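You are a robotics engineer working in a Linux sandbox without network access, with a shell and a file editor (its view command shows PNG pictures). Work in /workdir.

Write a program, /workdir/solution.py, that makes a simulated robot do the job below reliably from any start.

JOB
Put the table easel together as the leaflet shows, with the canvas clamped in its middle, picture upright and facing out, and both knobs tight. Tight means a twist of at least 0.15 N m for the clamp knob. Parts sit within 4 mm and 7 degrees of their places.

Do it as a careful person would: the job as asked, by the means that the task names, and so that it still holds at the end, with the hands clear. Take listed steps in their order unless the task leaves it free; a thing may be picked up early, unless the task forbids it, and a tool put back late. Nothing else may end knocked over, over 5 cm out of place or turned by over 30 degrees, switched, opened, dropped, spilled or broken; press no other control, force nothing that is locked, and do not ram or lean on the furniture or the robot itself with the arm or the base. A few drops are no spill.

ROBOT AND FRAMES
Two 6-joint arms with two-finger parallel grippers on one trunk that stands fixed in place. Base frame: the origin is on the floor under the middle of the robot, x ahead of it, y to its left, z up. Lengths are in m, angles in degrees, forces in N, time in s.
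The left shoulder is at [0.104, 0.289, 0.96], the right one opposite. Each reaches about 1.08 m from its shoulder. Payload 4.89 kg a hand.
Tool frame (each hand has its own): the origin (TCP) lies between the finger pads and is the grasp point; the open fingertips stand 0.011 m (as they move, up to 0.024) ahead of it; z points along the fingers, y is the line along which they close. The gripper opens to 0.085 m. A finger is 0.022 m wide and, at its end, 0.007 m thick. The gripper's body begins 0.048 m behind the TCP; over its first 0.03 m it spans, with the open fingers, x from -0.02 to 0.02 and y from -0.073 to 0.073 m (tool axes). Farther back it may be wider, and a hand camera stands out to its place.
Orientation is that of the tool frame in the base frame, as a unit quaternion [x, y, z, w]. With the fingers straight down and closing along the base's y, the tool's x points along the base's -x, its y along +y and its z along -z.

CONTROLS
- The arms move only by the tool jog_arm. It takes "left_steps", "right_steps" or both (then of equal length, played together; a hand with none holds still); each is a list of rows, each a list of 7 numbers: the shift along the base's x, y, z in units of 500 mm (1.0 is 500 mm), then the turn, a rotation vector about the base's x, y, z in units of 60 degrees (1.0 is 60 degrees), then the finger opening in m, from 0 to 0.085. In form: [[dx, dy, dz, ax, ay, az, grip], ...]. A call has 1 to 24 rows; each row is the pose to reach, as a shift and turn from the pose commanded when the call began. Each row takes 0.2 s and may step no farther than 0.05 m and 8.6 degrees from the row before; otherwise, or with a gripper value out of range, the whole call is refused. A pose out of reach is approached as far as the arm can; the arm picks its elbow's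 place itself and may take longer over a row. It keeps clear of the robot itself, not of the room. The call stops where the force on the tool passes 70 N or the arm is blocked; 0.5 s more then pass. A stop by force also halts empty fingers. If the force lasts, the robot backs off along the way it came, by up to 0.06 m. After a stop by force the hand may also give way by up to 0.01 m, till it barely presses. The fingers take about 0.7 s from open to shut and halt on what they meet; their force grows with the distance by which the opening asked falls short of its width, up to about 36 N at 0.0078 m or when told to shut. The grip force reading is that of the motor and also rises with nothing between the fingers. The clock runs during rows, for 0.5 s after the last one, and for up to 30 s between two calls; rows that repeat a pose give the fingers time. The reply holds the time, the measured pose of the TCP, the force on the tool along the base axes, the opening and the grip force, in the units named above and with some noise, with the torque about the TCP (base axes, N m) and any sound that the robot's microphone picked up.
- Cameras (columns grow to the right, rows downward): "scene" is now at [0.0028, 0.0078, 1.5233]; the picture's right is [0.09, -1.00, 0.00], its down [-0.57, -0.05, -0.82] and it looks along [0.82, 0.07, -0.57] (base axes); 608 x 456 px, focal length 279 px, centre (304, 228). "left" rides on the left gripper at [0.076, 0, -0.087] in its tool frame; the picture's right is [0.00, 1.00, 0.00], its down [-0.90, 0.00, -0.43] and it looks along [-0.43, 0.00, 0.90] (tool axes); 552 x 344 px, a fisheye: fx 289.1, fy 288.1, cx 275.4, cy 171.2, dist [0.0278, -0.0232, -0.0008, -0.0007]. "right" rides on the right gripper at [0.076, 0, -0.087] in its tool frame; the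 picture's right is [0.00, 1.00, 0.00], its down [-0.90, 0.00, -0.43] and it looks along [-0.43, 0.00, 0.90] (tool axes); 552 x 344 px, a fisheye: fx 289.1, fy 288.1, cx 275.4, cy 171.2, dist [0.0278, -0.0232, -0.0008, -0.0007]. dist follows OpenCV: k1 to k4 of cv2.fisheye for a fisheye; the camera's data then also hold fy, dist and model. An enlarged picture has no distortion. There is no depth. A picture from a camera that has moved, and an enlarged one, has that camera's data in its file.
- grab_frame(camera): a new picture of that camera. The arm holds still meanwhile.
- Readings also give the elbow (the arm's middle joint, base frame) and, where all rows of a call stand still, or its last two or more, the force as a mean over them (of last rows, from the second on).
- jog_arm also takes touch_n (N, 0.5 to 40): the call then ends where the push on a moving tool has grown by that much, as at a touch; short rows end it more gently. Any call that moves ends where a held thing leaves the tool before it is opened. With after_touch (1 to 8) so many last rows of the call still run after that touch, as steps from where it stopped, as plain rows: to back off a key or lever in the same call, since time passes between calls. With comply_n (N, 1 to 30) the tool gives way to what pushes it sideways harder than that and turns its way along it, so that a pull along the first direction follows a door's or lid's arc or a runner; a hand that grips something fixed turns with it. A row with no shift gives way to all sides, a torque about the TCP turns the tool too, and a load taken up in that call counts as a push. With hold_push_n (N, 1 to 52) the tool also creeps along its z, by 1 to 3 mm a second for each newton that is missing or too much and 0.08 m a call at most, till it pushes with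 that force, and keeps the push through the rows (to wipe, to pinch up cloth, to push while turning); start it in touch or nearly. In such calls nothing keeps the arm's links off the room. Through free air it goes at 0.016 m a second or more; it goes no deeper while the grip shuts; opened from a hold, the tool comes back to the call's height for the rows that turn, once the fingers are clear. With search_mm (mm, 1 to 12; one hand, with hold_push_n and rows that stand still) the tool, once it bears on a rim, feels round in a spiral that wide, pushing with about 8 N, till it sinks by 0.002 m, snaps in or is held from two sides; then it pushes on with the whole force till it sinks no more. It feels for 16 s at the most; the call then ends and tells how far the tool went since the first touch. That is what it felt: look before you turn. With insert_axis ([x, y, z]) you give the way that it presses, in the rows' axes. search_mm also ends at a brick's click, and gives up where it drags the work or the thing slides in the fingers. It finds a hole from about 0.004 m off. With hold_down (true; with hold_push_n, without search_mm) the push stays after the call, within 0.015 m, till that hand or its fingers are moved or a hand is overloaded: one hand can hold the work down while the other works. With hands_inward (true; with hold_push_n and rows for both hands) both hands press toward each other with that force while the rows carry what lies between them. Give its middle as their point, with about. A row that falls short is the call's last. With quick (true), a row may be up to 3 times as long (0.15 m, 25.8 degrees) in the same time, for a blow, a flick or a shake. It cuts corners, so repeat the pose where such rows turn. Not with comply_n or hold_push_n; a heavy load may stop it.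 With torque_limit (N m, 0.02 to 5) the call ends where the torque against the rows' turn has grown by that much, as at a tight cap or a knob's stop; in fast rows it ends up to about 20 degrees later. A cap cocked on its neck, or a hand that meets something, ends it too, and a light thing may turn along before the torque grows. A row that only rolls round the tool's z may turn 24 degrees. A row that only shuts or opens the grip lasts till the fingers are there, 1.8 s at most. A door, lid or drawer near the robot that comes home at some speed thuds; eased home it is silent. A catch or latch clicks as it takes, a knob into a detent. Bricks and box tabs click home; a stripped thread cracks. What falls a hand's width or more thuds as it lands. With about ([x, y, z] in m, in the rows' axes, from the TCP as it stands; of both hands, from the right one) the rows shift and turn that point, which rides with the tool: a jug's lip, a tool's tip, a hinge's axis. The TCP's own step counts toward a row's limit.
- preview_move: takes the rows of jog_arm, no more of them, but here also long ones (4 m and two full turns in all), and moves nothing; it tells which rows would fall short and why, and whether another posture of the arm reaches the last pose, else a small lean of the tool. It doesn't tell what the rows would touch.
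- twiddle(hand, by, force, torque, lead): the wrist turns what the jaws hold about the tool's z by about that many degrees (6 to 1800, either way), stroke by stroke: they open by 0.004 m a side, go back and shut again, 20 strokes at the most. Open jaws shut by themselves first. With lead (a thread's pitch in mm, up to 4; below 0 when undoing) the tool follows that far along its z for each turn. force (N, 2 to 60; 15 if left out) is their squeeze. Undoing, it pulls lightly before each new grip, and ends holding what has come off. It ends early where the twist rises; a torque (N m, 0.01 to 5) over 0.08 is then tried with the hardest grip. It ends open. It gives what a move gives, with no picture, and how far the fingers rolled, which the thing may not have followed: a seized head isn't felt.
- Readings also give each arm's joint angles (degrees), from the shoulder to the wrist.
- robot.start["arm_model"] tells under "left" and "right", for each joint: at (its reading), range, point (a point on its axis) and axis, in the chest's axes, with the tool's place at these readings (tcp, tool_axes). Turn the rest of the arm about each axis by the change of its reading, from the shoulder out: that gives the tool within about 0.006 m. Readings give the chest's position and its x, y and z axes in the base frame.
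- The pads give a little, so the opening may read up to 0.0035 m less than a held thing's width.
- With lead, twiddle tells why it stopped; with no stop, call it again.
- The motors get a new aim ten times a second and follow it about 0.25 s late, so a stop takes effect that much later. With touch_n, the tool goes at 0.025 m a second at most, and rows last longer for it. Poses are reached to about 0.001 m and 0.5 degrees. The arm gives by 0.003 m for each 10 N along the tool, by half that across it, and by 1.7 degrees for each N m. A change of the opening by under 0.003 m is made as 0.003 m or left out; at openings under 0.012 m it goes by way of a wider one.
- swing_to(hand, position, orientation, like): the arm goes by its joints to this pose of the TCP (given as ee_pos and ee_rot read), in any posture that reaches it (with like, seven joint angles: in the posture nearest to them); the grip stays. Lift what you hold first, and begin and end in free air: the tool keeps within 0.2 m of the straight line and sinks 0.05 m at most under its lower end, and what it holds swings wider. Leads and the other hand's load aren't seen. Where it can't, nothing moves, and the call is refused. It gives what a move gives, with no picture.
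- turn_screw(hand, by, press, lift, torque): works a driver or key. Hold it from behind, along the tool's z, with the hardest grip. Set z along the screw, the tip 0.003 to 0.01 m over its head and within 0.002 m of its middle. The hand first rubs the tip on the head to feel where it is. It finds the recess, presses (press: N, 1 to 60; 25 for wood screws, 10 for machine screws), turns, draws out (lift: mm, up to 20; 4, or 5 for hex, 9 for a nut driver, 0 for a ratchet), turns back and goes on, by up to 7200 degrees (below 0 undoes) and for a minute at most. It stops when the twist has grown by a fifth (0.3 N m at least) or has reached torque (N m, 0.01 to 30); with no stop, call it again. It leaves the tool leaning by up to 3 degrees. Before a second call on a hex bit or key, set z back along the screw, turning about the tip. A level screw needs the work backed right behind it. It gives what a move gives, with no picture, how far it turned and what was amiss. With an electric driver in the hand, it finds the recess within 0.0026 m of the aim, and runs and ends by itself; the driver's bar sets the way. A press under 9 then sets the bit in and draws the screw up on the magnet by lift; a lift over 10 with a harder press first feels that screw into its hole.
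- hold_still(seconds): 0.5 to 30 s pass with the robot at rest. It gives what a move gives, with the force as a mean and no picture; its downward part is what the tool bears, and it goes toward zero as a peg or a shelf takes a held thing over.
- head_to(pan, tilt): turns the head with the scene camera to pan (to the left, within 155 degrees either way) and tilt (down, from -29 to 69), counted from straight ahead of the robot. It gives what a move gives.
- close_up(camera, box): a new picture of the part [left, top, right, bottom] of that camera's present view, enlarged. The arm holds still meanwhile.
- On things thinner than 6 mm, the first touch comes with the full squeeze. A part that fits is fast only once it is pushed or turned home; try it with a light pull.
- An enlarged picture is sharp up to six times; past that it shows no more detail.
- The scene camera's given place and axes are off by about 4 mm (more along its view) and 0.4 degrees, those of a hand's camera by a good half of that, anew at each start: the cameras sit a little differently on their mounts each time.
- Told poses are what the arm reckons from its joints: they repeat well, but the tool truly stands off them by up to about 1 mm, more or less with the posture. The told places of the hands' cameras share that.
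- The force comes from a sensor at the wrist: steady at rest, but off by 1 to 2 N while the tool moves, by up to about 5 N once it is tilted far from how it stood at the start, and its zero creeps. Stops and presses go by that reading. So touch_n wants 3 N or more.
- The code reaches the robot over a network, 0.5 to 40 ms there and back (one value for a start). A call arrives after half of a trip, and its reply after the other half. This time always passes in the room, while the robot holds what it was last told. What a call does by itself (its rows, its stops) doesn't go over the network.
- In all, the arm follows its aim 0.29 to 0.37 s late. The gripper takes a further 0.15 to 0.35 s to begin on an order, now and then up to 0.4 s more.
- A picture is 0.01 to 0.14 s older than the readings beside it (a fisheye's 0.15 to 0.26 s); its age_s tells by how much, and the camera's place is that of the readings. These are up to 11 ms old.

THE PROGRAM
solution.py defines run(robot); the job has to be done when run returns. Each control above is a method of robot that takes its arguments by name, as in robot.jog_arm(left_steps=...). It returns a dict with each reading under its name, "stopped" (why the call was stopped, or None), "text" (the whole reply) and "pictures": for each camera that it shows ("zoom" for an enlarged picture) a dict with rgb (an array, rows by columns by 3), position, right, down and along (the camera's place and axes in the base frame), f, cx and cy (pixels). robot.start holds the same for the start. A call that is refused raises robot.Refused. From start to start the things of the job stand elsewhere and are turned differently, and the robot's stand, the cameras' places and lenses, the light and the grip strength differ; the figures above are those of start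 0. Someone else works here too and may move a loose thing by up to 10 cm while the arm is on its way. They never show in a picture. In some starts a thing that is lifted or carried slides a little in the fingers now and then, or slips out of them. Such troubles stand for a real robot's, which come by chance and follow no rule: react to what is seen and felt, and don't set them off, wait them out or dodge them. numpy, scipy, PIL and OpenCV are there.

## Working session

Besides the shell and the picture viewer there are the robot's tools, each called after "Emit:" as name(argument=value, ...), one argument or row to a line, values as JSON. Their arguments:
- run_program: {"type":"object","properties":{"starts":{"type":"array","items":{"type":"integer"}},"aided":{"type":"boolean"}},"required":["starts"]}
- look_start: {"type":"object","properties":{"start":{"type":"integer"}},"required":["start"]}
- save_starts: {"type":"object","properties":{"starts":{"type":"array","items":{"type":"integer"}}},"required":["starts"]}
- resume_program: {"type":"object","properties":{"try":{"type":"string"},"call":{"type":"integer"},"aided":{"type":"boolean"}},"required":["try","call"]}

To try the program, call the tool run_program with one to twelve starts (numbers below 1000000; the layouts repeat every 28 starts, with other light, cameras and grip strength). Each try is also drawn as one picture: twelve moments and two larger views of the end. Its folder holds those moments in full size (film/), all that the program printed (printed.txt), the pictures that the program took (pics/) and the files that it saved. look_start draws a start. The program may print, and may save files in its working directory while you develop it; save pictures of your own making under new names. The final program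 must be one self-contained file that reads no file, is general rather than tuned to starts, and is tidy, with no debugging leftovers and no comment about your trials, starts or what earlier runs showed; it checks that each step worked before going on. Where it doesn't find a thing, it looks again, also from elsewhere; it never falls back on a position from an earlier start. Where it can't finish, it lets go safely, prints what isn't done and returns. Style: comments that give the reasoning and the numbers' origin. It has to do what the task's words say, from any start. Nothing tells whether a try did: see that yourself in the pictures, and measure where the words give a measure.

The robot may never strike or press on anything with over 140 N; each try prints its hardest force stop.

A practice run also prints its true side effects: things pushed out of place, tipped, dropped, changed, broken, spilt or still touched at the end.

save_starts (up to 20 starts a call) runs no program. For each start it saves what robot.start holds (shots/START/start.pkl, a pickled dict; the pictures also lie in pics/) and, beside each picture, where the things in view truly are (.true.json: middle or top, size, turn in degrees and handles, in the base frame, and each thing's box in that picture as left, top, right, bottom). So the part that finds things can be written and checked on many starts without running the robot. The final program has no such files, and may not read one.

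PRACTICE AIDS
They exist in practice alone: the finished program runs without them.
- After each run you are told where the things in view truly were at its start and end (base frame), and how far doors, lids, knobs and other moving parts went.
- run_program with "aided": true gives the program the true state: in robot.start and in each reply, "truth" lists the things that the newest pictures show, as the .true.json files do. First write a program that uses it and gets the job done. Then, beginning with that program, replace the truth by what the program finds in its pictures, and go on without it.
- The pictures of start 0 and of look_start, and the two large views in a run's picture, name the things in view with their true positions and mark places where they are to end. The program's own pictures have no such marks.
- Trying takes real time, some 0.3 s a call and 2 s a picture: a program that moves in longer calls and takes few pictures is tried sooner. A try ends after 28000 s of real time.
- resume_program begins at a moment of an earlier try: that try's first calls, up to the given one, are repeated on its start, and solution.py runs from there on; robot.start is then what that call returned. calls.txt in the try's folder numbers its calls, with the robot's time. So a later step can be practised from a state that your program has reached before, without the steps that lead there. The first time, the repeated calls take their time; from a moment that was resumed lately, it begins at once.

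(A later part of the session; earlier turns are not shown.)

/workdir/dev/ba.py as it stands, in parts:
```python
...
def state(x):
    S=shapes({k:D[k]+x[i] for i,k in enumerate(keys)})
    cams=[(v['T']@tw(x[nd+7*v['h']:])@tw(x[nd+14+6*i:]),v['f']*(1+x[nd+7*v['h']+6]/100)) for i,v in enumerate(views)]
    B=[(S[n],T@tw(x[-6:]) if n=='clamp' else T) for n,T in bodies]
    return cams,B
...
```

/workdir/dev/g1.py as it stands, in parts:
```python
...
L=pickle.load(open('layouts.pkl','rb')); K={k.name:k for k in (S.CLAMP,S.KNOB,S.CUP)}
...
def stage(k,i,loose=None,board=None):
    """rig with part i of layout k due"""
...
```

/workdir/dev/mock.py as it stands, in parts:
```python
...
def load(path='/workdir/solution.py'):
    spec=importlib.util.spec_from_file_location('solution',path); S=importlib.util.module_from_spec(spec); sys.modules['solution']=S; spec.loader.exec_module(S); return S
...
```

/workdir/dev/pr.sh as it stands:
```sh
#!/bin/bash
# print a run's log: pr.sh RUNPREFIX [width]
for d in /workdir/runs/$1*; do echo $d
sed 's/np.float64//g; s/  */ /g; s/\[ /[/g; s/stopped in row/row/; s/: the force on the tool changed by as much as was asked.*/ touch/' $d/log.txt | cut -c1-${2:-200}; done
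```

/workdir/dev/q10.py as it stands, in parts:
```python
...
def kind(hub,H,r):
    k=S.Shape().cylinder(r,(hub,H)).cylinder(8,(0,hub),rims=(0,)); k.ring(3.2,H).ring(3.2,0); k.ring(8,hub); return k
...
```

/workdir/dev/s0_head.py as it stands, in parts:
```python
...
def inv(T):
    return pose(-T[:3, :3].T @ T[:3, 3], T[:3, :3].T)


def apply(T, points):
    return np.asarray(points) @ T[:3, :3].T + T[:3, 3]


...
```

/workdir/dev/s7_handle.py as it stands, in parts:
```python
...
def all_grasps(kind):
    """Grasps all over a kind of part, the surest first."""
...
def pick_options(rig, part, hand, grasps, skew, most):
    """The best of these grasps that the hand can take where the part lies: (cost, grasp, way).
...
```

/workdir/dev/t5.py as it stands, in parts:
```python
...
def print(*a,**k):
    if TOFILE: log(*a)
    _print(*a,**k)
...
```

Emit:
run_program(
  starts=[5,11,27,13,17,19,21,6,26,3],
  aided=true,
)

```text
start 5: the program ran to its end; ended at 145 s after 53 calls; force stops 0; side effects: none; picture: runs/027_start5/film.png
truly, at the start (base frame, m): easel upright middle [0.785, 0.356, 0.757], turned -90.0 degrees; ledge peg middle [0.665, 0.201, 0.768], turned -90.0 degrees; easel upright middle [0.785, 0.296, 0.757], turned -90.0 degrees; ledge peg middle [0.665, 0.101, 0.768], turned -90.0 degrees; easel ledge middle [0.755, 0.427, 0.753], turned 0.0 degrees; painted canvas middle [0.895, -0.129, 0.807], turned -90.0 degrees; easel top rail middle [0.755, 0.516, 0.748], turned 0.0 degrees; rinsing cup middle [0.769, -0.234, 0.763], turned 58.0 degrees; clamp knob middle [0.799, -0.052, 0.75], turned -15.0 degrees; clamp knob middle [0.631, -0.068, 0.75], turned 165.0 degrees; manikin hand middle [0.755, -0.334, 0.764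], turned -90.0 degrees; manikin forearm middle [0.755, -0.399, 0.77], turned -90.0 degrees; manikin waist middle [0.673, -0.429, 0.751], turned -90.0 degrees; manikin hips middle [0.855, -0.324, 0.777], turned -90.0 degrees; manikin upper arm middle [0.755, -0.464, 0.776], turned -90.0 degrees; manikin thigh middle [0.855, -0.401, 0.788], turned -90.0 degrees
truly, at the end (base frame, m): easel upright middle [0.785, 0.356, 0.757], turned -90.0 degrees; easel upright middle [0.785, 0.296, 0.757], turned -90.0 degrees; ledge peg middle [0.665, 0.101, 0.768], turned -90.0 degrees; easel ledge middle [0.755, 0.427, 0.753], turned 0.0 degrees; painted canvas middle [0.895, -0.129, 0.807], turned -90.0 degrees; canvas clamp middle [0.968, -0.123, 0.745], turned 79.0 degrees; easel top rail middle [0.755, 0.516, 0.748], turned 0.0 degrees; rinsing cup middle [0.769, -0.234, 0.763], turned 58.0 degrees; clamp knob middle [0.799, -0.052, 0.75], turned -15.0 degrees; clamp knob middle [0.631, -0.068, 0.75], turned 165.0 degrees; easel parts board middle [0.785, 0.151, 0.75], turned -90.0 degrees; easel base middle [0.822, 0.151, 0.776], turned -90.0 degrees; manikin hand middle [0.755, -0.334, 0.764], turned -90.0 degrees; manikin hips middle [0.855, -0.324, 0.777], turned -90.0 degrees; manikin forearm middle [0.755, -0.399, 0.77], turned -90.0 degrees; manikin waist middle [0.673, -0.429, 0.751], turned -90.0 degrees

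start 11: the program ran to its end; ended at 161 s after 57 calls; force stops 0; side effects: none; picture: runs/027_start11/film.png
truly, at the start (base frame, m): easel upright middle [0.785, 0.306, 0.757], turned -90.0 degrees; ledge peg middle [0.665, 0.151, 0.768], turned -90.0 degrees; easel upright middle [0.785, 0.246, 0.757], turned -90.0 degrees; ledge peg middle [0.665, 0.051, 0.768], turned -90.0 degrees; easel ledge middle [0.755, 0.377, 0.753], turned 0.0 degrees; painted canvas middle [0.895, -0.179, 0.807], turned -90.0 degrees; easel top rail middle [0.755, 0.466, 0.748], turned 0.0 degrees; rinsing cup middle [0.657, -0.294, 0.763], turned -20.0 degrees; clamp knob middle [0.803, -0.053, 0.75], turned -36.0 degrees; clamp knob middle [0.667, -0.18, 0.75], turned -74.0 degrees; manikin hand middle [0.755, -0.384, 0.764], turned -90.0 degrees; manikin waist middle [0.673, -0.479, 0.751], turned -90.0 degrees; manikin forearm middle [0.755, -0.449, 0.77], turned -90.0 degrees; manikin hips middle [0.855, -0.374, 0.777], turned -90.0 degrees; manikin upper arm middle [0.755, -0.514, 0.776], turned -90.0 degrees; manikin thigh middle [0.855, -0.451, 0.788], turned -90.0 degrees
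truly, at the end (base frame, m): easel upright middle [0.785, 0.306, 0.757], turned -90.0 degrees; ledge peg middle [0.665, 0.151, 0.768], turned -90.0 degrees; easel upright middle [0.785, 0.246, 0.757], turned -90.0 degrees; ledge peg middle [0.665, 0.051, 0.768], turned -90.0 degrees; easel ledge middle [0.755, 0.377, 0.753], turned 0.0 degrees; painted canvas middle [0.895, -0.179, 0.807], turned -90.0 degrees; easel top rail middle [0.755, 0.466, 0.748], turned 0.0 degrees; rinsing cup middle [0.657, -0.294, 0.763], turned -20.0 degrees; clamp knob middle [0.803, -0.053, 0.75], turned -36.0 degrees; clamp knob middle [0.667, -0.18, 0.75], turned -74.0 degrees; easel parts board middle [0.785, 0.101, 0.75], turned -90.0 degrees; easel base middle [0.822, 0.101, 0.776], turned -90.0 degrees; manikin hand middle [0.755, -0.384, 0.764], turned -90.0 degrees; manikin hips middle [0.855, -0.374, 0.777], turned -90.0 degrees; manikin forearm middle [0.755, -0.449, 0.77], turned -90.0 degrees; manikin waist middle [0.673, -0.479, 0.751], turned -90.0 degrees

start 27: the program ran to its end; ended at 148 s after 55 calls; force stops 0; side effects: none; picture: runs/027_start27/film.png
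truly, at the start (base frame, m): easel upright middle [0.835, 0.306, 0.757], turned -90.0 degrees; ledge peg middle [0.715, 0.151, 0.768], turned -90.0 degrees; easel upright middle [0.835, 0.246, 0.757], turned -90.0 degrees; ledge peg middle [0.715, 0.051, 0.768], turned -90.0 degrees; easel ledge middle [0.805, 0.377, 0.753], turned 0.0 degrees; painted canvas middle [0.945, -0.179, 0.807], turned -90.0 degrees; canvas clamp middle [0.772, -0.065, 0.75], turned -165.0 degrees; easel top rail middle [0.805, 0.466, 0.748], turned 0.0 degrees; clamp knob middle [0.761, -0.268, 0.75], turned -85.0 degrees; clamp knob middle [0.893, -0.098, 0.75], turned -37.0 degrees
truly, at the end (base frame, m): easel upright middle [0.835, 0.306, 0.757], turned -90.0 degrees; ledge peg middle [0.715, 0.151, 0.768], turned -90.0 degrees; easel upright middle [0.835, 0.246, 0.757], turned -90.0 degrees; easel ledge middle [0.805, 0.377, 0.753], turned 0.0 degrees; painted canvas middle [0.945, -0.179, 0.807], turned -90.0 degrees; canvas clamp middle [0.772, -0.065, 0.75], turned -165.0 degrees; easel top rail middle [0.805, 0.466, 0.748], turned 0.0 degrees; clamp knob middle [0.761, -0.268, 0.75], turned -85.0 degrees; clamp knob middle [0.893, -0.098, 0.75], turned -37.0 degrees; manikin hand middle [0.805, -0.384, 0.764], turned -90.0 degrees; manikin hips middle [0.905, -0.374, 0.777], turned -90.0 degrees; manikin forearm middle [0.805, -0.449, 0.77], turned -90.0 degrees; manikin thigh middle [0.905, -0.451, 0.788], turned -90.0 degrees; manikin waist middle [0.723, -0.479, 0.751], turned -90.0 degrees; manikin upper arm middle [0.805, -0.514, 0.776], turned -90.0 degrees; manikin shin middle [0.894, -0.514, 0.792], turned -90.0 degrees

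start 13: the program ran to its end; ended at 176 s after 67 calls; force stops 0; side effects: none; picture: runs/027_start13/film.png
truly, at the start (base frame, m): easel upright middle [0.885, 0.406, 0.757], turned -90.0 degrees; ledge peg middle [0.765, 0.251, 0.768], turned -90.0 degrees; easel upright middle [0.885, 0.346, 0.757], turned -90.0 degrees; ledge peg middle [0.765, 0.151, 0.768], turned -90.0 degrees; easel ledge middle [0.855, 0.477, 0.753], turned 0.0 degrees; painted canvas middle [0.995, -0.079, 0.807], turned -90.0 degrees; canvas clamp middle [0.849, -0.147, 0.75], turned -95.0 degrees; easel top rail middle [0.855, 0.566, 0.748], turned 0.0 degrees; rinsing cup middle [0.73, -0.145, 0.763], turned -161.0 degrees; clamp knob middle [0.869, -0.003, 0.75], turned 103.0 degrees; easel parts board middle [0.885, 0.201, 0.75], turned -90.0 degrees; manikin hand middle [0.855, -0.284, 0.764], turned -90.0 degrees
truly, at the end (base frame, m): easel upright middle [0.885, 0.406, 0.757], turned -90.0 degrees; easel upright middle [0.885, 0.346, 0.757], turned -90.0 degrees; ledge peg middle [0.765, 0.151, 0.768], turned -90.0 degrees; easel ledge middle [0.855, 0.477, 0.753], turned 0.0 degrees; painted canvas middle [0.995, -0.079, 0.807], turned -90.0 degrees; canvas clamp middle [0.849, -0.147, 0.75], turned -95.0 degrees; easel top rail middle [0.855, 0.566, 0.748], turned 0.0 degrees; rinsing cup middle [0.73, -0.145, 0.763], turned -161.0 degrees; clamp knob middle [1.057, -0.086, 0.743], turned 63.0 degrees; clamp knob middle [0.869, -0.003, 0.75], turned 103.0 degrees; manikin hips middle [0.955, -0.274, 0.777], turned -90.0 degrees; manikin hand middle [0.855, -0.284, 0.764], turned -90.0 degrees; manikin thigh middle [0.955, -0.351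, 0.788], turned -90.0 degrees; easel base middle [0.922, 0.201, 0.776], turned -90.0 degrees; easel parts board middle [0.885, 0.201, 0.75], turned -90.0 degrees; manikin forearm middle [0.855, -0.349, 0.77], turned -90.0 degrees

start 17: the program ran to its end; ended at 153 s after 56 calls; force stops 0; side effects: none; picture: runs/027_start17/film.png
truly, at the start (base frame, m): easel upright middle [0.785, 0.306, 0.757], turned -90.0 degrees; ledge peg middle [0.665, 0.151, 0.768], turned -90.0 degrees; easel upright middle [0.785, 0.246, 0.757], turned -90.0 degrees; ledge peg middle [0.665, 0.051, 0.768], turned -90.0 degrees; easel ledge middle [0.755, 0.377, 0.753], turned 0.0 degrees; painted canvas middle [0.895, -0.179, 0.807], turned -90.0 degrees; canvas clamp middle [0.84, -0.219, 0.75], turned 88.0 degrees; easel top rail middle [0.755, 0.466, 0.748], turned 0.0 degrees; rinsing cup middle [0.728, -0.236, 0.763], turned 19.0 degrees; clamp knob middle [0.663, -0.22, 0.75], turned -96.0 degrees; manikin hand middle [0.755, -0.384, 0.764], turned -90.0 degrees; manikin waist middle [0.673, -0.479, 0.751], turned -90.0 degrees; manikin forearm middle [0.755, -0.449, 0.77], turned -90.0 degrees
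truly, at the end (base frame, m): easel upright middle [0.785, 0.306, 0.757], turned -90.0 degrees; ledge peg middle [0.665, 0.151, 0.768], turned -90.0 degrees; easel upright middle [0.785, 0.246, 0.757], turned -90.0 degrees; ledge peg middle [0.665, 0.051, 0.768], turned -90.0 degrees; easel ledge middle [0.755, 0.377, 0.753], turned 0.0 degrees; painted canvas middle [0.895, -0.179, 0.807], turned -90.0 degrees; canvas clamp middle [0.84, -0.219, 0.75], turned 88.0 degrees; easel top rail middle [0.755, 0.466, 0.748], turned 0.0 degrees; rinsing cup middle [0.728, -0.236, 0.763], turned 19.0 degrees; clamp knob middle [0.663, -0.22, 0.75], turned -96.0 degrees; clamp knob middle [0.972, -0.114, 0.738], turned -120.0 degrees; easel base middle [0.822, 0.101, 0.776], turned -90.0 degrees; easel parts board middle [0.785, 0.101, 0.75], turned -90.0 degrees; manikin hips middle [0.855, -0.374, 0.777], turned -90.0 degrees; manikin hand middle [0.755, -0.384, 0.764], turned -90.0 degrees; manikin thigh middle [0.855, -0.451, 0.788], turned -90.0 degrees

start 19: the program ran to its end; ended at 207 s after 77 calls; force stops 0; side effects: none; picture: runs/027_start19/film.png
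truly, at the start (base frame, m): easel upright middle [0.835, 0.306, 0.757], turned -90.0 degrees; ledge peg middle [0.715, 0.151, 0.768], turned -90.0 degrees; easel upright middle [0.835, 0.246, 0.757], turned -90.0 degrees; ledge peg middle [0.715, 0.051, 0.768], turned -90.0 degrees; easel ledge middle [0.805, 0.377, 0.753], turned 0.0 degrees; painted canvas middle [0.945, -0.179, 0.807], turned -90.0 degrees; canvas clamp middle [0.85, -0.085, 0.753], turned -129.0 degrees; easel top rail middle [0.805, 0.466, 0.748], turned 0.0 degrees; rinsing cup middle [0.712, -0.294, 0.763], turned 69.0 degrees; clamp knob middle [0.721, -0.183, 0.75], turned -78.0 degrees; manikin hand middle [0.805, -0.384, 0.764], turned -90.0 degrees; manikin waist middle [0.723, -0.479, 0.751], turned -90.0 degrees
truly, at the end (base frame, m): easel upright middle [0.835, 0.306, 0.757], turned -90.0 degrees; ledge peg middle [0.715, 0.151, 0.768], turned -90.0 degrees; easel upright middle [0.835, 0.246, 0.757], turned -90.0 degrees; ledge peg middle [0.715, 0.051, 0.768], turned -90.0 degrees; easel ledge middle [0.805, 0.377, 0.753], turned 0.0 degrees; painted canvas middle [0.945, -0.179, 0.807], turned -90.0 degrees; canvas clamp middle [0.85, -0.085, 0.753], turned -129.0 degrees; easel top rail middle [0.805, 0.466, 0.748], turned 0.0 degrees; rinsing cup middle [0.712, -0.294, 0.763], turned 69.0 degrees; clamp knob middle [0.721, -0.183, 0.75], turned -78.0 degrees; clamp knob middle [1.009, -0.227, 0.743], turned 85.0 degrees; manikin hips middle [0.905, -0.374, 0.777], turned -90.0 degrees; manikin hand middle [0.805, -0.384, 0.764], turned -90.0 degrees; manikin thigh middle [0.905, -0.451, 0.788], turned -90.0 degrees; manikin forearm middle [0.805, -0.449, 0.77], turned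 -90.0 degrees; easel base middle [0.872, 0.101, 0.776], turned -90.0 degrees

start 21: the program ran to its end; ended at 146 s after 51 calls; force stops 0; side effects: none; picture: runs/027_start21/film.png
truly, at the start (base frame, m): easel upright middle [0.785, 0.306, 0.757], turned -90.0 degrees; ledge peg middle [0.665, 0.151, 0.768], turned -90.0 degrees; easel upright middle [0.785, 0.246, 0.757], turned -90.0 degrees; ledge peg middle [0.665, 0.051, 0.768], turned -90.0 degrees; easel ledge middle [0.755, 0.377, 0.753], turned 0.0 degrees; painted canvas middle [0.895, -0.179, 0.807], turned -90.0 degrees; canvas clamp middle [0.786, -0.169, 0.753], turned -90.0 degrees; easel top rail middle [0.755, 0.466, 0.748], turned 0.0 degrees; rinsing cup middle [0.647, -0.234, 0.763], turned 10.0 degrees; clamp knob middle [0.764, -0.052, 0.75], turned 73.0 degrees; manikin hand middle [0.755, -0.384, 0.764], turned -90.0 degrees; manikin forearm middle [0.755, -0.449, 0.77], turned -90.0 degrees; manikin hips middle [0.855, -0.374, 0.777], turned -90.0 degrees; manikin waist middle [0.673, -0.479, 0.751], turned -90.0 degrees; manikin thigh middle [0.855, -0.451, 0.788], turned -90.0 degrees; easel parts board middle [0.785, 0.101, 0.75], turned -90.0 degrees
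truly, at the end (base frame, m): easel upright middle [0.785, 0.306, 0.757], turned -90.0 degrees; ledge peg middle [0.665, 0.151, 0.768], turned -90.0 degrees; easel upright middle [0.785, 0.246, 0.757], turned -90.0 degrees; ledge peg middle [0.665, 0.051, 0.768], turned -90.0 degrees; easel ledge middle [0.755, 0.377, 0.753], turned 0.0 degrees; painted canvas middle [0.895, -0.179, 0.807], turned -90.0 degrees; canvas clamp middle [0.786, -0.169, 0.753], turned -90.0 degrees; easel top rail middle [0.755, 0.466, 0.748], turned 0.0 degrees; rinsing cup middle [0.647, -0.234, 0.763], turned 10.0 degrees; clamp knob middle [0.764, -0.052, 0.75], turned 73.0 degrees; clamp knob middle [0.964, -0.106, 0.738], turned 11.0 degrees; easel base middle [0.822, 0.101, 0.776], turned -90.0 degrees; easel parts board middle [0.785, 0.101, 0.75], turned -90.0 degrees; manikin hips middle [0.855, -0.374, 0.777], turned -90.0 degrees; easel leaflet middle [1.058, 0.306, 0.863], turned -88.0 degrees; manikin hand middle [0.755, -0.384, 0.764], turned -90.0 degrees

start 6: the program ran to its end; ended at 144 s after 50 calls; force stops 0; side effects: none; picture: runs/027_start6/film.png
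truly, at the start (base frame, m): easel upright middle [0.835, 0.306, 0.757], turned -90.0 degrees; ledge peg middle [0.715, 0.151, 0.768], turned -90.0 degrees; easel upright middle [0.835, 0.246, 0.757], turned -90.0 degrees; ledge peg middle [0.715, 0.051, 0.768], turned -90.0 degrees; easel ledge middle [0.805, 0.377, 0.753], turned 0.0 degrees; painted canvas middle [0.945, -0.179, 0.807], turned -90.0 degrees; canvas clamp middle [1.005, -0.133, 0.745], turned -93.0 degrees; easel top rail middle [0.805, 0.466, 0.748], turned 0.0 degrees; rinsing cup middle [0.789, -0.056, 0.763], turned 94.0 degrees; clamp knob middle [0.775, -0.125, 0.75], turned 30.0 degrees; clamp knob middle [0.684, -0.143, 0.75], turned -19.0 degrees; manikin hand middle [0.805, -0.384, 0.764], turned -90.0 degrees; manikin waist middle [0.723, -0.479, 0.751], turned -90.0 degrees; manikin forearm middle [0.805, -0.449, 0.77], turned -90.0 degrees; manikin hips middle [0.905, -0.374, 0.777], turned -90.0 degrees; manikin upper arm middle [0.805, -0.514, 0.776], turned -90.0 degrees
truly, at the end (base frame, m): easel upright middle [0.835, 0.306, 0.757], turned -90.0 degrees; ledge peg middle [0.715, 0.151, 0.768], turned -90.0 degrees; easel upright middle [0.835, 0.246, 0.757], turned -90.0 degrees; ledge peg middle [0.715, 0.051, 0.768], turned -90.0 degrees; easel ledge middle [0.805, 0.377, 0.753], turned 0.0 degrees; painted canvas middle [0.945, -0.179, 0.807], turned -90.0 degrees; canvas clamp middle [1.005, -0.133, 0.745], turned -93.0 degrees; easel top rail middle [0.805, 0.466, 0.748], turned 0.0 degrees; rinsing cup middle [0.789, -0.056, 0.763], turned 94.0 degrees; clamp knob middle [0.775, -0.125, 0.75], turned 30.0 degrees; clamp knob middle [0.684, -0.143, 0.75], turned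 -19.0 degrees; easel parts board middle [0.835, 0.101, 0.75], turned -90.0 degrees; easel base middle [0.872, 0.101, 0.776], turned -90.0 degrees; manikin hand middle [0.805, -0.384, 0.764], turned -90.0 degrees; manikin hips middle [0.905, -0.374, 0.777], turned -90.0 degrees; manikin forearm middle [0.805, -0.449, 0.77], turned -90.0 degrees

start 26: the program ran to its end; ended at 152 s after 57 calls; force stops 0; side effects: none; picture: runs/027_start26/film.png
truly, at the start (base frame, m): easel upright middle [0.835, 0.406, 0.757], turned -90.0 degrees; ledge peg middle [0.715, 0.251, 0.768], turned -90.0 degrees; easel upright middle [0.835, 0.346, 0.757], turned -90.0 degrees; ledge peg middle [0.715, 0.151, 0.768], turned -90.0 degrees; easel ledge middle [0.805, 0.477, 0.753], turned 0.0 degrees; painted canvas middle [0.945, -0.079, 0.807], turned -90.0 degrees; canvas clamp middle [1.026, -0.047, 0.745], turned -98.0 degrees; easel top rail middle [0.805, 0.566, 0.748], turned 0.0 degrees; rinsing cup middle [0.771, -0.105, 0.763], turned -132.0 degrees; clamp knob middle [0.681, -0.124, 0.75], turned -171.0 degrees; clamp knob middle [0.701, -0.198, 0.75], turned -24.0 degrees; manikin hand middle [0.805, -0.284, 0.764], turned -90.0 degrees; manikin waist middle [0.723, -0.379, 0.751], turned -90.0 degrees
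truly, at the end (base frame, m): easel upright middle [0.835, 0.406, 0.757], turned -90.0 degrees; ledge peg middle [0.715, 0.251, 0.768], turned -90.0 degrees; easel upright middle [0.835, 0.346, 0.757], turned -90.0 degrees; ledge peg middle [0.715, 0.151, 0.768], turned -90.0 degrees; easel ledge middle [0.805, 0.477, 0.753], turned 0.0 degrees; painted canvas middle [0.945, -0.079, 0.807], turned -90.0 degrees; canvas clamp middle [1.026, -0.047, 0.745], turned -98.0 degrees; easel top rail middle [0.805, 0.566, 0.748], turned 0.0 degrees; rinsing cup middle [0.771, -0.105, 0.763], turned -132.0 degrees; clamp knob middle [0.681, -0.124, 0.75], turned -171.0 degrees; clamp knob middle [0.701, -0.198, 0.75], turned -24.0 degrees; manikin hand middle [0.805, -0.284, 0.764], turned -90.0 degrees; manikin waist middle [0.723, -0.379, 0.751], turned -90.0 degrees; manikin forearm middle [0.805, -0.349, 0.77], turned -90.0 degrees; manikin hips middle [0.905, -0.274, 0.777], turned -90.0 degrees; manikin upper arm middle [0.805, -0.414, 0.776], turned -90.0 degrees

start 3: the program ran to its end; ended at 164 s after 60 calls; force stops 0; side effects: none; picture: runs/027_start3/film.png
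truly, at the start (base frame, m): easel upright middle [0.835, 0.356, 0.757], turned -90.0 degrees; ledge peg middle [0.715, 0.201, 0.768], turned -90.0 degrees; easel upright middle [0.835, 0.296, 0.757], turned -90.0 degrees; ledge peg middle [0.715, 0.101, 0.768], turned -90.0 degrees; easel ledge middle [0.805, 0.427, 0.753], turned 0.0 degrees; painted canvas middle [0.945, -0.129, 0.807], turned -90.0 degrees; canvas clamp middle [0.755, -0.19, 0.75], turned -178.0 degrees; easel top rail middle [0.805, 0.516, 0.748], turned 0.0 degrees; rinsing cup middle [0.696, -0.083, 0.763], turned -81.0 degrees; clamp knob middle [0.782, -0.129, 0.75], turned 76.0 degrees; manikin hand middle [0.805, -0.334, 0.764], turned -90.0 degrees; manikin waist middle [0.723, -0.429, 0.751], turned -90.0 degrees; easel parts board middle [0.835, 0.151, 0.75], turned -90.0 degrees; manikin forearm middle [0.805, -0.399, 0.77], turned -90.0 degrees; easel base middle [0.872, 0.151, 0.776], turned -90.0 degrees
truly, at the end (base frame, m): easel upright middle [0.835, 0.356, 0.757], turned -90.0 degrees; ledge peg middle [0.715, 0.201, 0.768], turned -90.0 degrees; easel upright middle [0.835, 0.296, 0.757], turned -90.0 degrees; easel ledge middle [0.805, 0.427, 0.753], turned 0.0 degrees; painted canvas middle [0.945, -0.129, 0.807], turned -90.0 degrees; canvas clamp middle [0.755, -0.19, 0.75], turned -178.0 degrees; easel top rail middle [0.805, 0.516, 0.748], turned 0.0 degrees; rinsing cup middle [0.696, -0.083, 0.763], turned -81.0 degrees; clamp knob middle [0.782, -0.129, 0.75], turned 76.0 degrees; clamp knob middle [1.006, -0.117, 0.74], turned -115.0 degrees; easel base middle [0.872, 0.151, 0.776], turned -90.0 degrees; easel parts board middle [0.835, 0.151, 0.75],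 turned -90.0 degrees; manikin hips middle [0.905, -0.324, 0.777], turned -90.0 degrees; manikin hand middle [0.805, -0.334, 0.764], turned -90.0 degrees; manikin thigh middle [0.905, -0.401, 0.788], turned -90.0 degrees; manikin forearm middle [0.805, -0.399, 0.77], turned -90.0 degrees
```

```bash
cd /workdir/dev; ./pr.sh 027 150 | grep 'runs\|TRUE\|FOUND\|spot_in\|confirm'
```

```text
/workdir/runs/027_start11
[58s c30] spot_in clamp 4 None 9s
[88s c35] spot_in clamp 3 [185.97 -298.9 -0.57] r[7.82 -0.51 171.19] 7s
[107s c42] confirm clamp True
[107s c42] spot_in cup 4 [-128.75 -395.13 0.71] r[0.65 0.92 144.1 ] 7s
[128s c47] confirm cup True
[128s c47] spot_in knob 4 [17.89 -153.95 0.23] r[0.13 0.69 116.18] 6s
[146s c53] confirm knob True
[146s c53] spot_in knob 4 [-118.96 -280.92 1.01] r[-0.87 1.39 -61.95] 5s
[161s c57] confirm knob True
[161s c57] TRUE rinsing cup [-129. -395. 21.] -20.0 0
[161s c57] TRUE clamp knob [17. -154. 8.] -36.0 0
[161s c57] TRUE clamp knob [-119. -281. 8.] -74.0 0
[161s c57] TRUE canvas clamp [195. -300. 2.] 81.0 6
[161s c57] FOUND clamp (array([195., -301., 3.]), 5)
[161s c57] FOUND cup (array([-129., -396., 22.]), 0)
[161s c57] FOUND knob (array([18., -155., 9.]), 1)
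[161s c57] FOUND knob (array([-119., -282., 9.]), 0)
/workdir/runs/027_start13
[58s c31] spot_in clamp 4 [-28.59 -348.13 3.11] r[0.37 9.02 -5.38] 8s
[86s c35] confirm clamp True
[86s c35] spot_in cup 4 [-152.73 -346.74 -0.41] r[-2.79 -1.27 116.11] 7s
[104s c39] confirm cup True
[104s c39] spot_in knob 4 [-16.28 -204.14 0.24] r[-0.71 0.42 -3.84] 6s
[122s c45] confirm knob True
[122s c45] spot_in knob 4 [91.29 -238.62 33.62] r[-88.42 0.8 8.02] 8s
[140s c50] confirm knob False
[157s c58] spot_in knob 3 [165.05 -283.17 -0.17] r[-61.02 84.05 -93.51] 4s
[176s c67] confirm knob True
[176s c67] TRUE canvas clamp [-35. -348. 7.] -95.0 9
[176s c67] TRUE rinsing cup [-154. -346. 20.] -161.0 0
[176s c67] TRUE clamp knob [-16. -204. 7.] 103.0 0
[176s c67] TRUE clamp knob [172. -287. 0.] 63.0 90
[176s c67] FOUND clamp (array([-35., -347., 8.]), 8)
[176s c67] FOUND cup (array([-155., -346., 21.]), 0)
[176s c67] FOUND knob (array([-16., -204., 7.]), 0)
[176s c67] FOUND knob (array([172., -286., 0.]), 90)
/workdir/runs/027_start17
[57s c30] spot_in clamp 4 [47.32 -319.19 2.85] r[-15.08 0.33 177.1 ] 9s
[84s c34] confirm clamp True
[84s c34] spot_in cup 4 [-57.67 -337.11 0.15] r[-0.88 0.15 -158.46] 8s
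[103s c38] confirm cup True
[103s c38] spot_in knob 4 [-123.03 -321.7 0.56] r[-1.81 2.2 -11.68] 5s
[120s c43] confirm knob True
[120s c43] spot_in knob 4 [187.17 -215.51 -12.22] r[-0.14 2.45 126.14] 7s
[153s c56] confirm knob True
[153s c56] TRUE canvas clamp [57. -320. 8.] 88.0 9
[153s c56] TRUE rinsing cup [-55. -337. 21.] 19.0 0
[153s c56] TRUE clamp knob [-120. -321. 8.] -96.0 0
[153s c56] TRUE clamp knob [189. -214. -4.] -120.0 0
[153s c56] FOUND clamp (array([56., -318., 9.]), 10)
[153s c56] FOUND cup (array([-56., -336., 21.]), 1)
[153s c56] FOUND knob (array([-122., -321., 8.]), 0)
[153s c56] FOUND knob (array([187., -215., -3.]), 0)
/workdir/runs/027_start19
[59s c31] spot_in clamp 4 [21.75 -190.98 7.33] r[-0.23 -0.49 -38.7 ] 9s
[88s c35] confirm clamp True
[88s c35] spot_in cup 4 [-123.11 -395.18 0.69] r[-0.78 -0.02 105.91] 7s
[107s c39] confirm cup True
[107s c39] spot_in knob 4 [-114.93 -284.53 0.54] r[1.87 2.89 158.5 ] 6s
[122s c43] confirm knob True
[122s c43] spot_in knob 4 [99.07 -334.1 43.29] r[-11.69 -146.51 13.5 ] 7s
[146s c50] confirm knob False
[157s c56] spot_in knob 3 [31.34 -111.49 9.75] r[-86.3 14.56 14.73] 5s
[173s c63] confirm knob False
[188s c70] spot_in knob 3 [165.95 -327.48 1.9 ] r[16.25 88.65 8.29] 5s
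[207s c77] confirm knob True
[207s c77] TRUE canvas clamp [15. -186. 11.] -129.0 0
[207s c77] TRUE rinsing cup [-123. -395. 21.] 69.0 0
[207s c77] TRUE clamp knob [-114. -284. 8.] -78.0 0
[207s c77] TRUE clamp knob [174. -328. 1.] 85.0 90
[207s c77] FOUND clamp (array([16., -186., 12.]), 0)
[207s c77] FOUND cup (array([-123., -395., 22.]), 0)
[207s c77] FOUND knob (array([-114., -284., 9.]), 0)
[207s c77] FOUND knob (array([174., -328., 1.]), 89)
/workdir/runs/027_start21
[57s c30] spot_in clamp 4 [9.71 -270.35 7.39] r[-0.05 -0.6 -0.01] 10s
[85s c34] confirm clamp True
[85s c34] spot_in cup 4 [-135.52 -336.17 -0.59] r[5.25 -1.48 -169.58] 7s
[104s c38] confirm cup True
[104s c38] spot_in knob 4 [-21.72 -153.27 0.66] r[-0.46 0.43 -36.74] 6s
[121s c43] confirm knob True
[121s c43] spot_in knob 4 [179.36 -208.03 -11.81] r[-2.14 -1.22 -98.4 ] 6s
[146s c51] confirm knob True
[146s c51] TRUE canvas clamp [1. -269. 11.] -90.0 0
[146s c51] TRUE rinsing cup [-138. -334. 21.] 10.0 0
[146s c51] TRUE clamp knob [-21. -152. 8.] 73.0 0
[146s c51] TRUE clamp knob [179. -206. -4.] 11.0 0
[146s c51] FOUND clamp (array([1., -270., 12.]), 0)
[146s c51] FOUND cup (array([-139., -335., 21.]), 0)
[146s c51] FOUND knob (array([-21., -153., 9.]), 1)
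[146s c51] FOUND knob (array([179., -208., -3.]), 1)
/workdir/runs/027_start26
[58s c31] spot_in clamp 4 [197.68 -249.19 -3.55] r[-1.34 15.89 -8.08] 8s
[92s c37] confirm clamp True
[92s c37] spot_in cup 4 [-64.36 -306.36 0.59] r[0.41 -0.47 -164.27] 8s
[115s c44] confirm cup True
[115s c44] spot_in knob 4 [-134.46 -399.31 0.5 ] r[0.13 0.96 -14.25] 7s
[134s c51] confirm knob True
[134s c51] spot_in knob 4 [-155.76 -326.06 1.33] r[3.89 5.71 156.26] 6s
[152s c57] confirm knob True
[152s c57] TRUE canvas clamp [192. -246. 2.] -98.0 17
[152s c57] TRUE rinsing cup [-63. -305. 20.] -132.0 0
[152s c57] TRUE clamp knob [-153. -324. 7.] -171.0 0
[152s c57] TRUE clamp knob [-133. -398. 7.] -24.0 0
[152s c57] FOUND clamp (array([191., -248., 4.]), 16)
[152s c57] FOUND cup (array([-63., -307., 21.]), 1)
[152s c57] FOUND knob (array([-134., -399., 8.]), 0)
[152s c57] FOUND knob (array([-154., -325., 8.]), 0)
/workdir/runs/027_start27
[59s c30] spot_in clamp 4 [-61.01 -172.87 2.87] r[5.3 6.98 -74.64] 9s
[86s c34] confirm clamp True
[86s c34] spot_in cup 4 [195.44 -329.09 8.3 ] r[74.68 65.94 71.37] 7s
[114s c43] confirm cup True
[114s c43] spot_in knob 4 [58.04 -198.85 0.14] r[-0.38 0.31 -53.4 ] 6s
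[133s c50] confirm knob True
[133s c50] spot_in knob 4 [-74.67 -368.79 0.62] r[2.22 -1.2 154.97] 5s
[148s c55] confirm knob True
[148s c55] TRUE canvas clamp [-64. -166. 8.] -165.0 9
[148s c55] TRUE clamp knob [-76. -369. 8.] -85.0 0
[148s c55] TRUE clamp knob [57. -199. 8.] -37.0 0
[148s c55] TRUE rinsing cup [215. -331. 7.] 88.0 90
[148s c55] FOUND clamp (array([-63., -166., 9.]), 9)
[148s c55] FOUND cup (array([215., -330., 8.]), 90)
[148s c55] FOUND knob (array([58., -199., 8.]), 0)
[148s c55] FOUND knob (array([-75., -369., 9.]), 0)
/workdir/runs/027_start3
[58s c31] spot_in clamp 4 [-80.35 -347.9 3.44] r[6.64 7.29 -87.67] 10s
[86s c35] confirm clamp True
[86s c35] spot_in cup 4 [-139.72 -234.15 -0.04] r[0.85 0.65 85.67] 7s
[103s c39] confirm cup True
[103s c39] spot_in knob 4 [-53.27 -280.38 0.36] r[-0.04 0.23 -13.21] 5s
[118s c44] confirm knob True
[118s c44] spot_in knob 4 [25.44 -472.12 7.96] r[-47.72 20.02 -111.04] 7s
[137s c49] confirm knob False
[150s c55] spot_in knob 3 [95.58 -284.7 81.87] r[107.61 16.67 124.91] 5s
[164s c60] confirm knob True
[164s c60] TRUE canvas clamp [-79. -342. 8.] -178.0 9
[164s c60] TRUE rinsing cup [-138. -235. 21.] -81.0 0
[164s c60] TRUE clamp knob [-52. -281. 8.] 76.0 0
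[164s c60] TRUE clamp knob [172. -268. -1.] -115.0 25
[164s c60] FOUND clamp (array([-80., -341., 10.]), 9)
[164s c60] FOUND cup (array([-139., -234., 21.]), 0)
[164s c60] FOUND knob (array([-53., -280., 9.]), 1)
[164s c60] FOUND knob (array([95., -289., 84.]), 78)
/workdir/runs/027_start5
[56s c30] spot_in clamp 4 [190.61 -276.94 0.71] r[-1.52 3.67 -11.19] 8s
[87s c36] confirm clamp True
[87s c36] spot_in cup 4 [-17.95 -384.45 0.83] r[3.15 -0.66 148.16] 7s
[112s c43] confirm cup True
[112s c43] spot_in knob 4 [13.7 -203.27 0.33] r[-0.1 0.71 65.17] 6s
[128s c48] confirm knob True
[128s c48] spot_in knob 4 [-153.94 -218.93 0.12] r[-0.36 -0.72 86.81] 7s
[145s c53] confirm knob True
[145s c53] TRUE rinsing cup [-16. -385. 21.] 58.0 0
[145s c53] TRUE clamp knob [14. -203. 8.] -15.0 0
[145s c53] TRUE clamp knob [-154. -219. 8.] 165.0 0
[145s c53] TRUE canvas clamp [183. -274. 3.] 79.0 5
[145s c53] FOUND clamp (array([182., -273., 4.]), 4)
[145s c53] FOUND cup (array([-16., -385., 22.]), 0)
[145s c53] FOUND knob (array([14., -203., 9.]), 0)
[145s c53] FOUND knob (array([-154., -220., 8.]), 0)
/workdir/runs/027_start6
[58s c31] spot_in clamp 4 [175.55 -234.25 -4.98] r[0.87 25.84 -2.8 ] 10s
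[88s c36] confirm clamp True
[88s c36] spot_in cup 4 [-46.25 -156.99 0.58] r[-0.08 -0.23 81.24] 8s
[109s c40] confirm cup True
[109s c40] spot_in knob 4 [-59.91 -226.22 -0.04] r[-0.63 0.37 21.98] 7s
[127s c45] confirm knob True
[127s c45] spot_in knob 4 [-151.17 -244.09 0.17] r[-0.24 -0.55 -118.93] 6s
[144s c50] confirm knob True
[144s c50] TRUE canvas clamp [171. -234. 3.] -93.0 26
[144s c50] TRUE rinsing cup [-45. -157. 21.] 94.0 0
[144s c50] TRUE clamp knob [-59. -226. 8.] 30.0 0
[144s c50] TRUE clamp knob [-150. -244. 8.] -19.0 0
[144s c50] FOUND clamp (array([170., -234., 3.]), 25)
[144s c50] FOUND cup (array([-46., -157., 21.]), 1)
[144s c50] FOUND knob (array([-60., -226., 9.]), 0)
[144s c50] FOUND knob (array([-151., -244., 8.]), 1)
```

```bash
cd /workdir/dev; cp layouts.pkl layouts0.pkl; cat > /tmp/a.py <<'E'
import pickle,numpy as np,sys
from mock import *
S=load(); L=pickle.load(open('layouts.pkl','rb')); K={k.name:k for k in (S.CLAMP,S.KNOB,S.CUP)}
for k in (5,11,27,13,17,19,21):
    st=pickle.load(open(f'/workdir/runs/027_start{k}/state.pkl','rb'))
    for n,p,*_ in st['things'][-4:]:
        T=L[k]['board']@S.inv(st['board'])@p
        if all(np.linalg.norm(S.apply(T,K[n].middle)-S.apply(U,K[m].middle))>0.01 for m,U in L[k]['loose']): L[k]['loose'].append((n,T)); print(k,n)
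pickle.dump(L,open('layouts.pkl','wb')); print([len(L[k]['loose']) for k in range(28)])
E
PYTHONPATH=.:$PYTHONPATH python3 /tmp/a.py
cat > g2.py <<'E'
from g1 import *
HARD=[(0,3),(3,3),(15,3),(13,3),(19,3),(17,3),(21,3),(6,0),(26,0),(7,0),(5,3),(11,3),(9,0),(27,3)]
if __name__=='__main__':
  for k,i in HARD:
    m,rig,seat=stage(k,i); part=seat.part; D=S.inv(rig.board.place)@part.place
    print(k,part.kind.name,(S.apply(D,part.kind.middle)*1000).round(),'x',D[:3,0].round(2),'z',D[:3,2].round(2),rig.board.place[:2,3].round(3))
    out=[]
    for skew in [(0,0),(-10,0),(10,0),(-20,0),(20,0),(-30,0),(30,0),(-40,0),(40,0),(0,15),(0,-15),(0,30),(0,-30)]:
        for hand in S.SIDE:
            o=S.pick_options(rig,part,hand,S.all_grasps(part.kind),skew,10)
            if o: out.append(f'{skew}{hand[0]}:{len(o)}/{o[0][0]:.1f}')
    print('    ',' '.join(out),flush=True)
E
python3 g2.py
```

```text
5 clamp
11 clamp
27 cup
13 knob
17 knob
19 knob
21 knob
[4, 4, 4, 4, 4, 4, 4, 4, 4, 4, 4, 4, 4, 4, 4, 4, 4, 4, 4, 4, 4, 4, 4, 4, 4, 4, 4, 4]
0 knob [ 181. -273.   -3.] x [-0.94  0.35  0.  ] z [-0. -0. -1.] [0.79 0.2 ]
     
3 knob [ 171. -267.   -2.] x [ 0.39  0.91 -0.17] z [ 0.41 -0.01  0.91] [0.83 0.15]
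     
15 knob [ 173. -231.    2.] x [-0.23 -0.25  0.94] z [ 0.76 -0.65  0.01] [0.79 0.15]
     (30, 0)r:2/1.5 (40, 0)r:6/1.1
13 knob [ 172. -286.    0.] x [-0.44 -0.89  0.13] z [ 0.9  -0.45 -0.  ] [0.89 0.2 ]
     
19 knob [ 174. -328.    1.] x [ 0.03  0.27 -0.96] z [ 1.   -0.05  0.02] [0.83 0.1 ]
     (0, 0)r:3/1.0 (10, 0)r:2/1.5 (0, 15)r:3/1.3 (0, -15)r:2/1.1 (0, 30)r:1/1.5 (0, -30)r:1/1.5
17 knob [ 187. -215.   -3.] x [-0.59  0.81 -0.  ] z [-0.  0.  1.] [0.79 0.1 ]
     (0, 0)r:10/1.1 (-10, 0)r:10/1.1 (10, 0)r:10/1.1 (-20, 0)r:10/1.1 (20, 0)r:10/1.1 (-30, 0)r:10/1.1 (30, 0)r:8/1.1 (-40, 0)r:10/1.1 (40, 0)r:10/1.1
21 knob [ 179. -208.   -3.] x [-0.15 -0.99 -0.  ] z [-0.02 -0.    1.  ] [0.79 0.1 ]
     (0, 0)r:6/1.1 (-10, 0)r:4/1.1 (10, 0)r:4/1.1 (-20, 0)r:4/1.1 (20, 0)r:4/1.1 (-30, 0)r:4/1.3 (30, 0)r:4/1.3 (-40, 0)r:4/1.1 (40, 0)r:4/1.1
6 clamp [ 170. -234.    3.] x [ 0.9  -0.05 -0.44] z [ 0.44 -0.02  0.9 ] [0.83 0.1 ]
     
26 clamp [ 191. -248.    3.] x [ 0.95 -0.13 -0.29] z [ 0.29 -0.04  0.96] [0.83 0.2 ]
     
7 clamp [  58. -329.    8.] x [ 0.99  0.07 -0.16] z [0.16 0.01 0.99] [0.89 0.15]
     (0, 15)r:10/1.4 (0, -15)r:10/1.4
5 clamp [ 182. -273.    4.] x [-0.98  0.2   0.07] z [0.07 0.   1.  ] [0.79 0.15]
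     (-10, 0)r:4/2.9 (10, 0)r:2/3.6 (-20, 0)r:8/1.8 (-30, 0)r:10/1.5 (-40, 0)r:2/1.8
11 clamp [ 195. -301.    3.] x [-0.98  0.16  0.09] z [ 0.09 -0.01  1.  ] [0.79 0.1 ]
     (0, 0)r:10/1.7 (-10, 0)r:10/0.8 (-20, 0)r:10/0.8 (-30, 0)r:10/0.8 (-40, 0)r:7/1.7 (0, 15)r:2/2.1 (0, -15)r:2/2.1
9 clamp [  23. -242.   11.] x [-0.97 -0.24 -0.01] z [-0.01 -0.    1.  ] [0.79 0.1 ]
     (0, 0)l:10/0.6 (0, 0)r:10/0.6 (-10, 0)l:10/0.7 (-10, 0)r:10/0.6 (10, 0)l:10/0.6 (10, 0)r:10/0.6 (-20, 0)l:10/1.0 (-20, 0)r:10/0.6 (20, 0)l:10/0.8 (20, 0)r:10/1.0 (-30, 0)l:10/1.3 (-30, 0)r:10/0.6 (30, 0)l:10/0.8 (30, 0)r:10/0.8 (-40, 0)l:10/1.5 (-40, 0)r:10/0.7 (40, 0)l:10/1.4 (40, 0)r:10/1.1 (0, 15)l:8/1.4 (0, 15)r:10/1.3 (0, -15)l:8/1.4 (0, -15)r:10/1.3
27 cup [ 215. -330.    8.] x [0.03 1.   0.09] z [-1.    0.03  0.  ] [0.83 0.1 ]
     (0, 0)r:10/0.4 (-10, 0)r:10/0.4 (10, 0)r:10/0.4 (-20, 0)r:10/0.5 (20, 0)r:10/0.4 (-30, 0)r:10/0.5 (30, 0)r:10/0.4 (-40, 0)r:10/0.5 (40, 0)r:10/0.4 (0, 15)r:10/0.4 (0, -15)r:10/0.4 (0, 30)r:10/0.7 (0, -30)r:9/0.4
```

```bash
cd /workdir/dev; ./pr.sh 021 200 | grep -A4 'skew., [1-9]' | grep -v STOP | head -60; ./pr.sh 021_start65 200 | grep -B3 -A12 'usable clamp' | head -70
```

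```text
[566s c258] pick ('right', (0.016), '[-0. -34.9 103.87] r[-110.4 -110.4 -29.58]', array([0., 0., 1.]), 'skew', 7, 'passes', 1) 11.1s
[586s c262] see_lying True [110.41 -279.85 -0.56] r[0.11 -0.15 0.06]
[592s c265] take True right 0.016 33.8 [-0.05 -0. 0.12] r[0. 0.31 -0. ]
[606s c273] see_held 0.84 [(0.72, 240.0), (0.98, 195.0)] grasp [0.09 -35.42 104.15] r[-109.72 -109.73 -30.18]
[614s c276] take True left 0.016 33.6 [0.11 0. 0.08] r[-0. -0.12 -0. ]
[556s c267] seat [-0.69 0.46 0.28] r[0.38 2.49 -0.91] True
[556s c267] DONE canvas cpu 7
[556s c267] saved state5.pkl
[556s c267] == usable clamp {'left': [], 'right': []} 0.0s
[556s c267] Setback: no grasp for the clamp.
[583s c274] best_fit clamp 2 1 2 0.8 [15.08 -243.86 6.69] r[0.59 0.03 -166.43]
[583s c274] confirm clamp True
[583s c274] == usable clamp {'left': [], 'right': []} 0.0s
[583s c274] Setback: no grasp for the clamp.
[604s c280] best_fit clamp 2 1 2 0.79 [15.34 -243.72 6.36] r[0.81 0.12 -166.42]
[604s c280] confirm clamp True
[604s c280] == usable clamp {'left': [], 'right': []} 0.0s
[604s c280] Setback: no grasp for the clamp.
[622s c286] best_fit clamp 2 1 2 0.82 [15.31 -243.91 6.4 ] r[1.29 0.18 -166.46]
[622s c286] confirm clamp True
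[622s c286] == usable clamp {'left': [], 'right': []} 0.0s
[622s c286] Setback: no grasp for the clamp.
[643s c292] best_fit clamp 2 1 2 0.81 [15.22 -243.69 6.6 ] r[1.22 0.24 -166.41]
[643s c292] confirm clamp True
[643s c292] == usable clamp {'left': [], 'right': []} 0.0s
[643s c292] Setback: no grasp for the clamp.
[666s c298] best_fit clamp 2 1 2 0.77 [15.11 -243.57 6.91] r[0.36 0.36 -166.31]
[666s c298] confirm clamp True
[666s c298] == usable clamp {'left': [], 'right': []} 0.0s
[666s c298] Setback: no grasp for the clamp.
[687s c304] best_fit clamp 2 1 2 0.8 [14.93 -243.78 6.77] r[0.75 -0.01 -166.46]
[687s c304] confirm clamp True
[687s c304] == usable clamp {'left': [], 'right': []} 0.0s
[687s c304] Setback: no grasp for the clamp.
[708s c310] best_fit clamp 2 1 2 0.8 [15.12 -243.72 6.68] r[0.69 0.05 -166.37]
[708s c310] confirm clamp True
[708s c310] == usable clamp {'left': [], 'right': []} 0.0s
[708s c310] Setback: no grasp for the clamp.
[726s c316] best_fit clamp 2 1 2 0.83 [15.23 -243.72 6.41] r[1.5 0.32 -166.4 ]
[726s c316] confirm clamp True
[726s c316] == usable clamp {'left': [], 'right': []} 0.0s
[726s c316] Setback: no grasp for the clamp.
[726s c316] Not finished: the clamp couldn't be put in. Still to be fitted: top rail, clamp, cup, knob, knob.
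```

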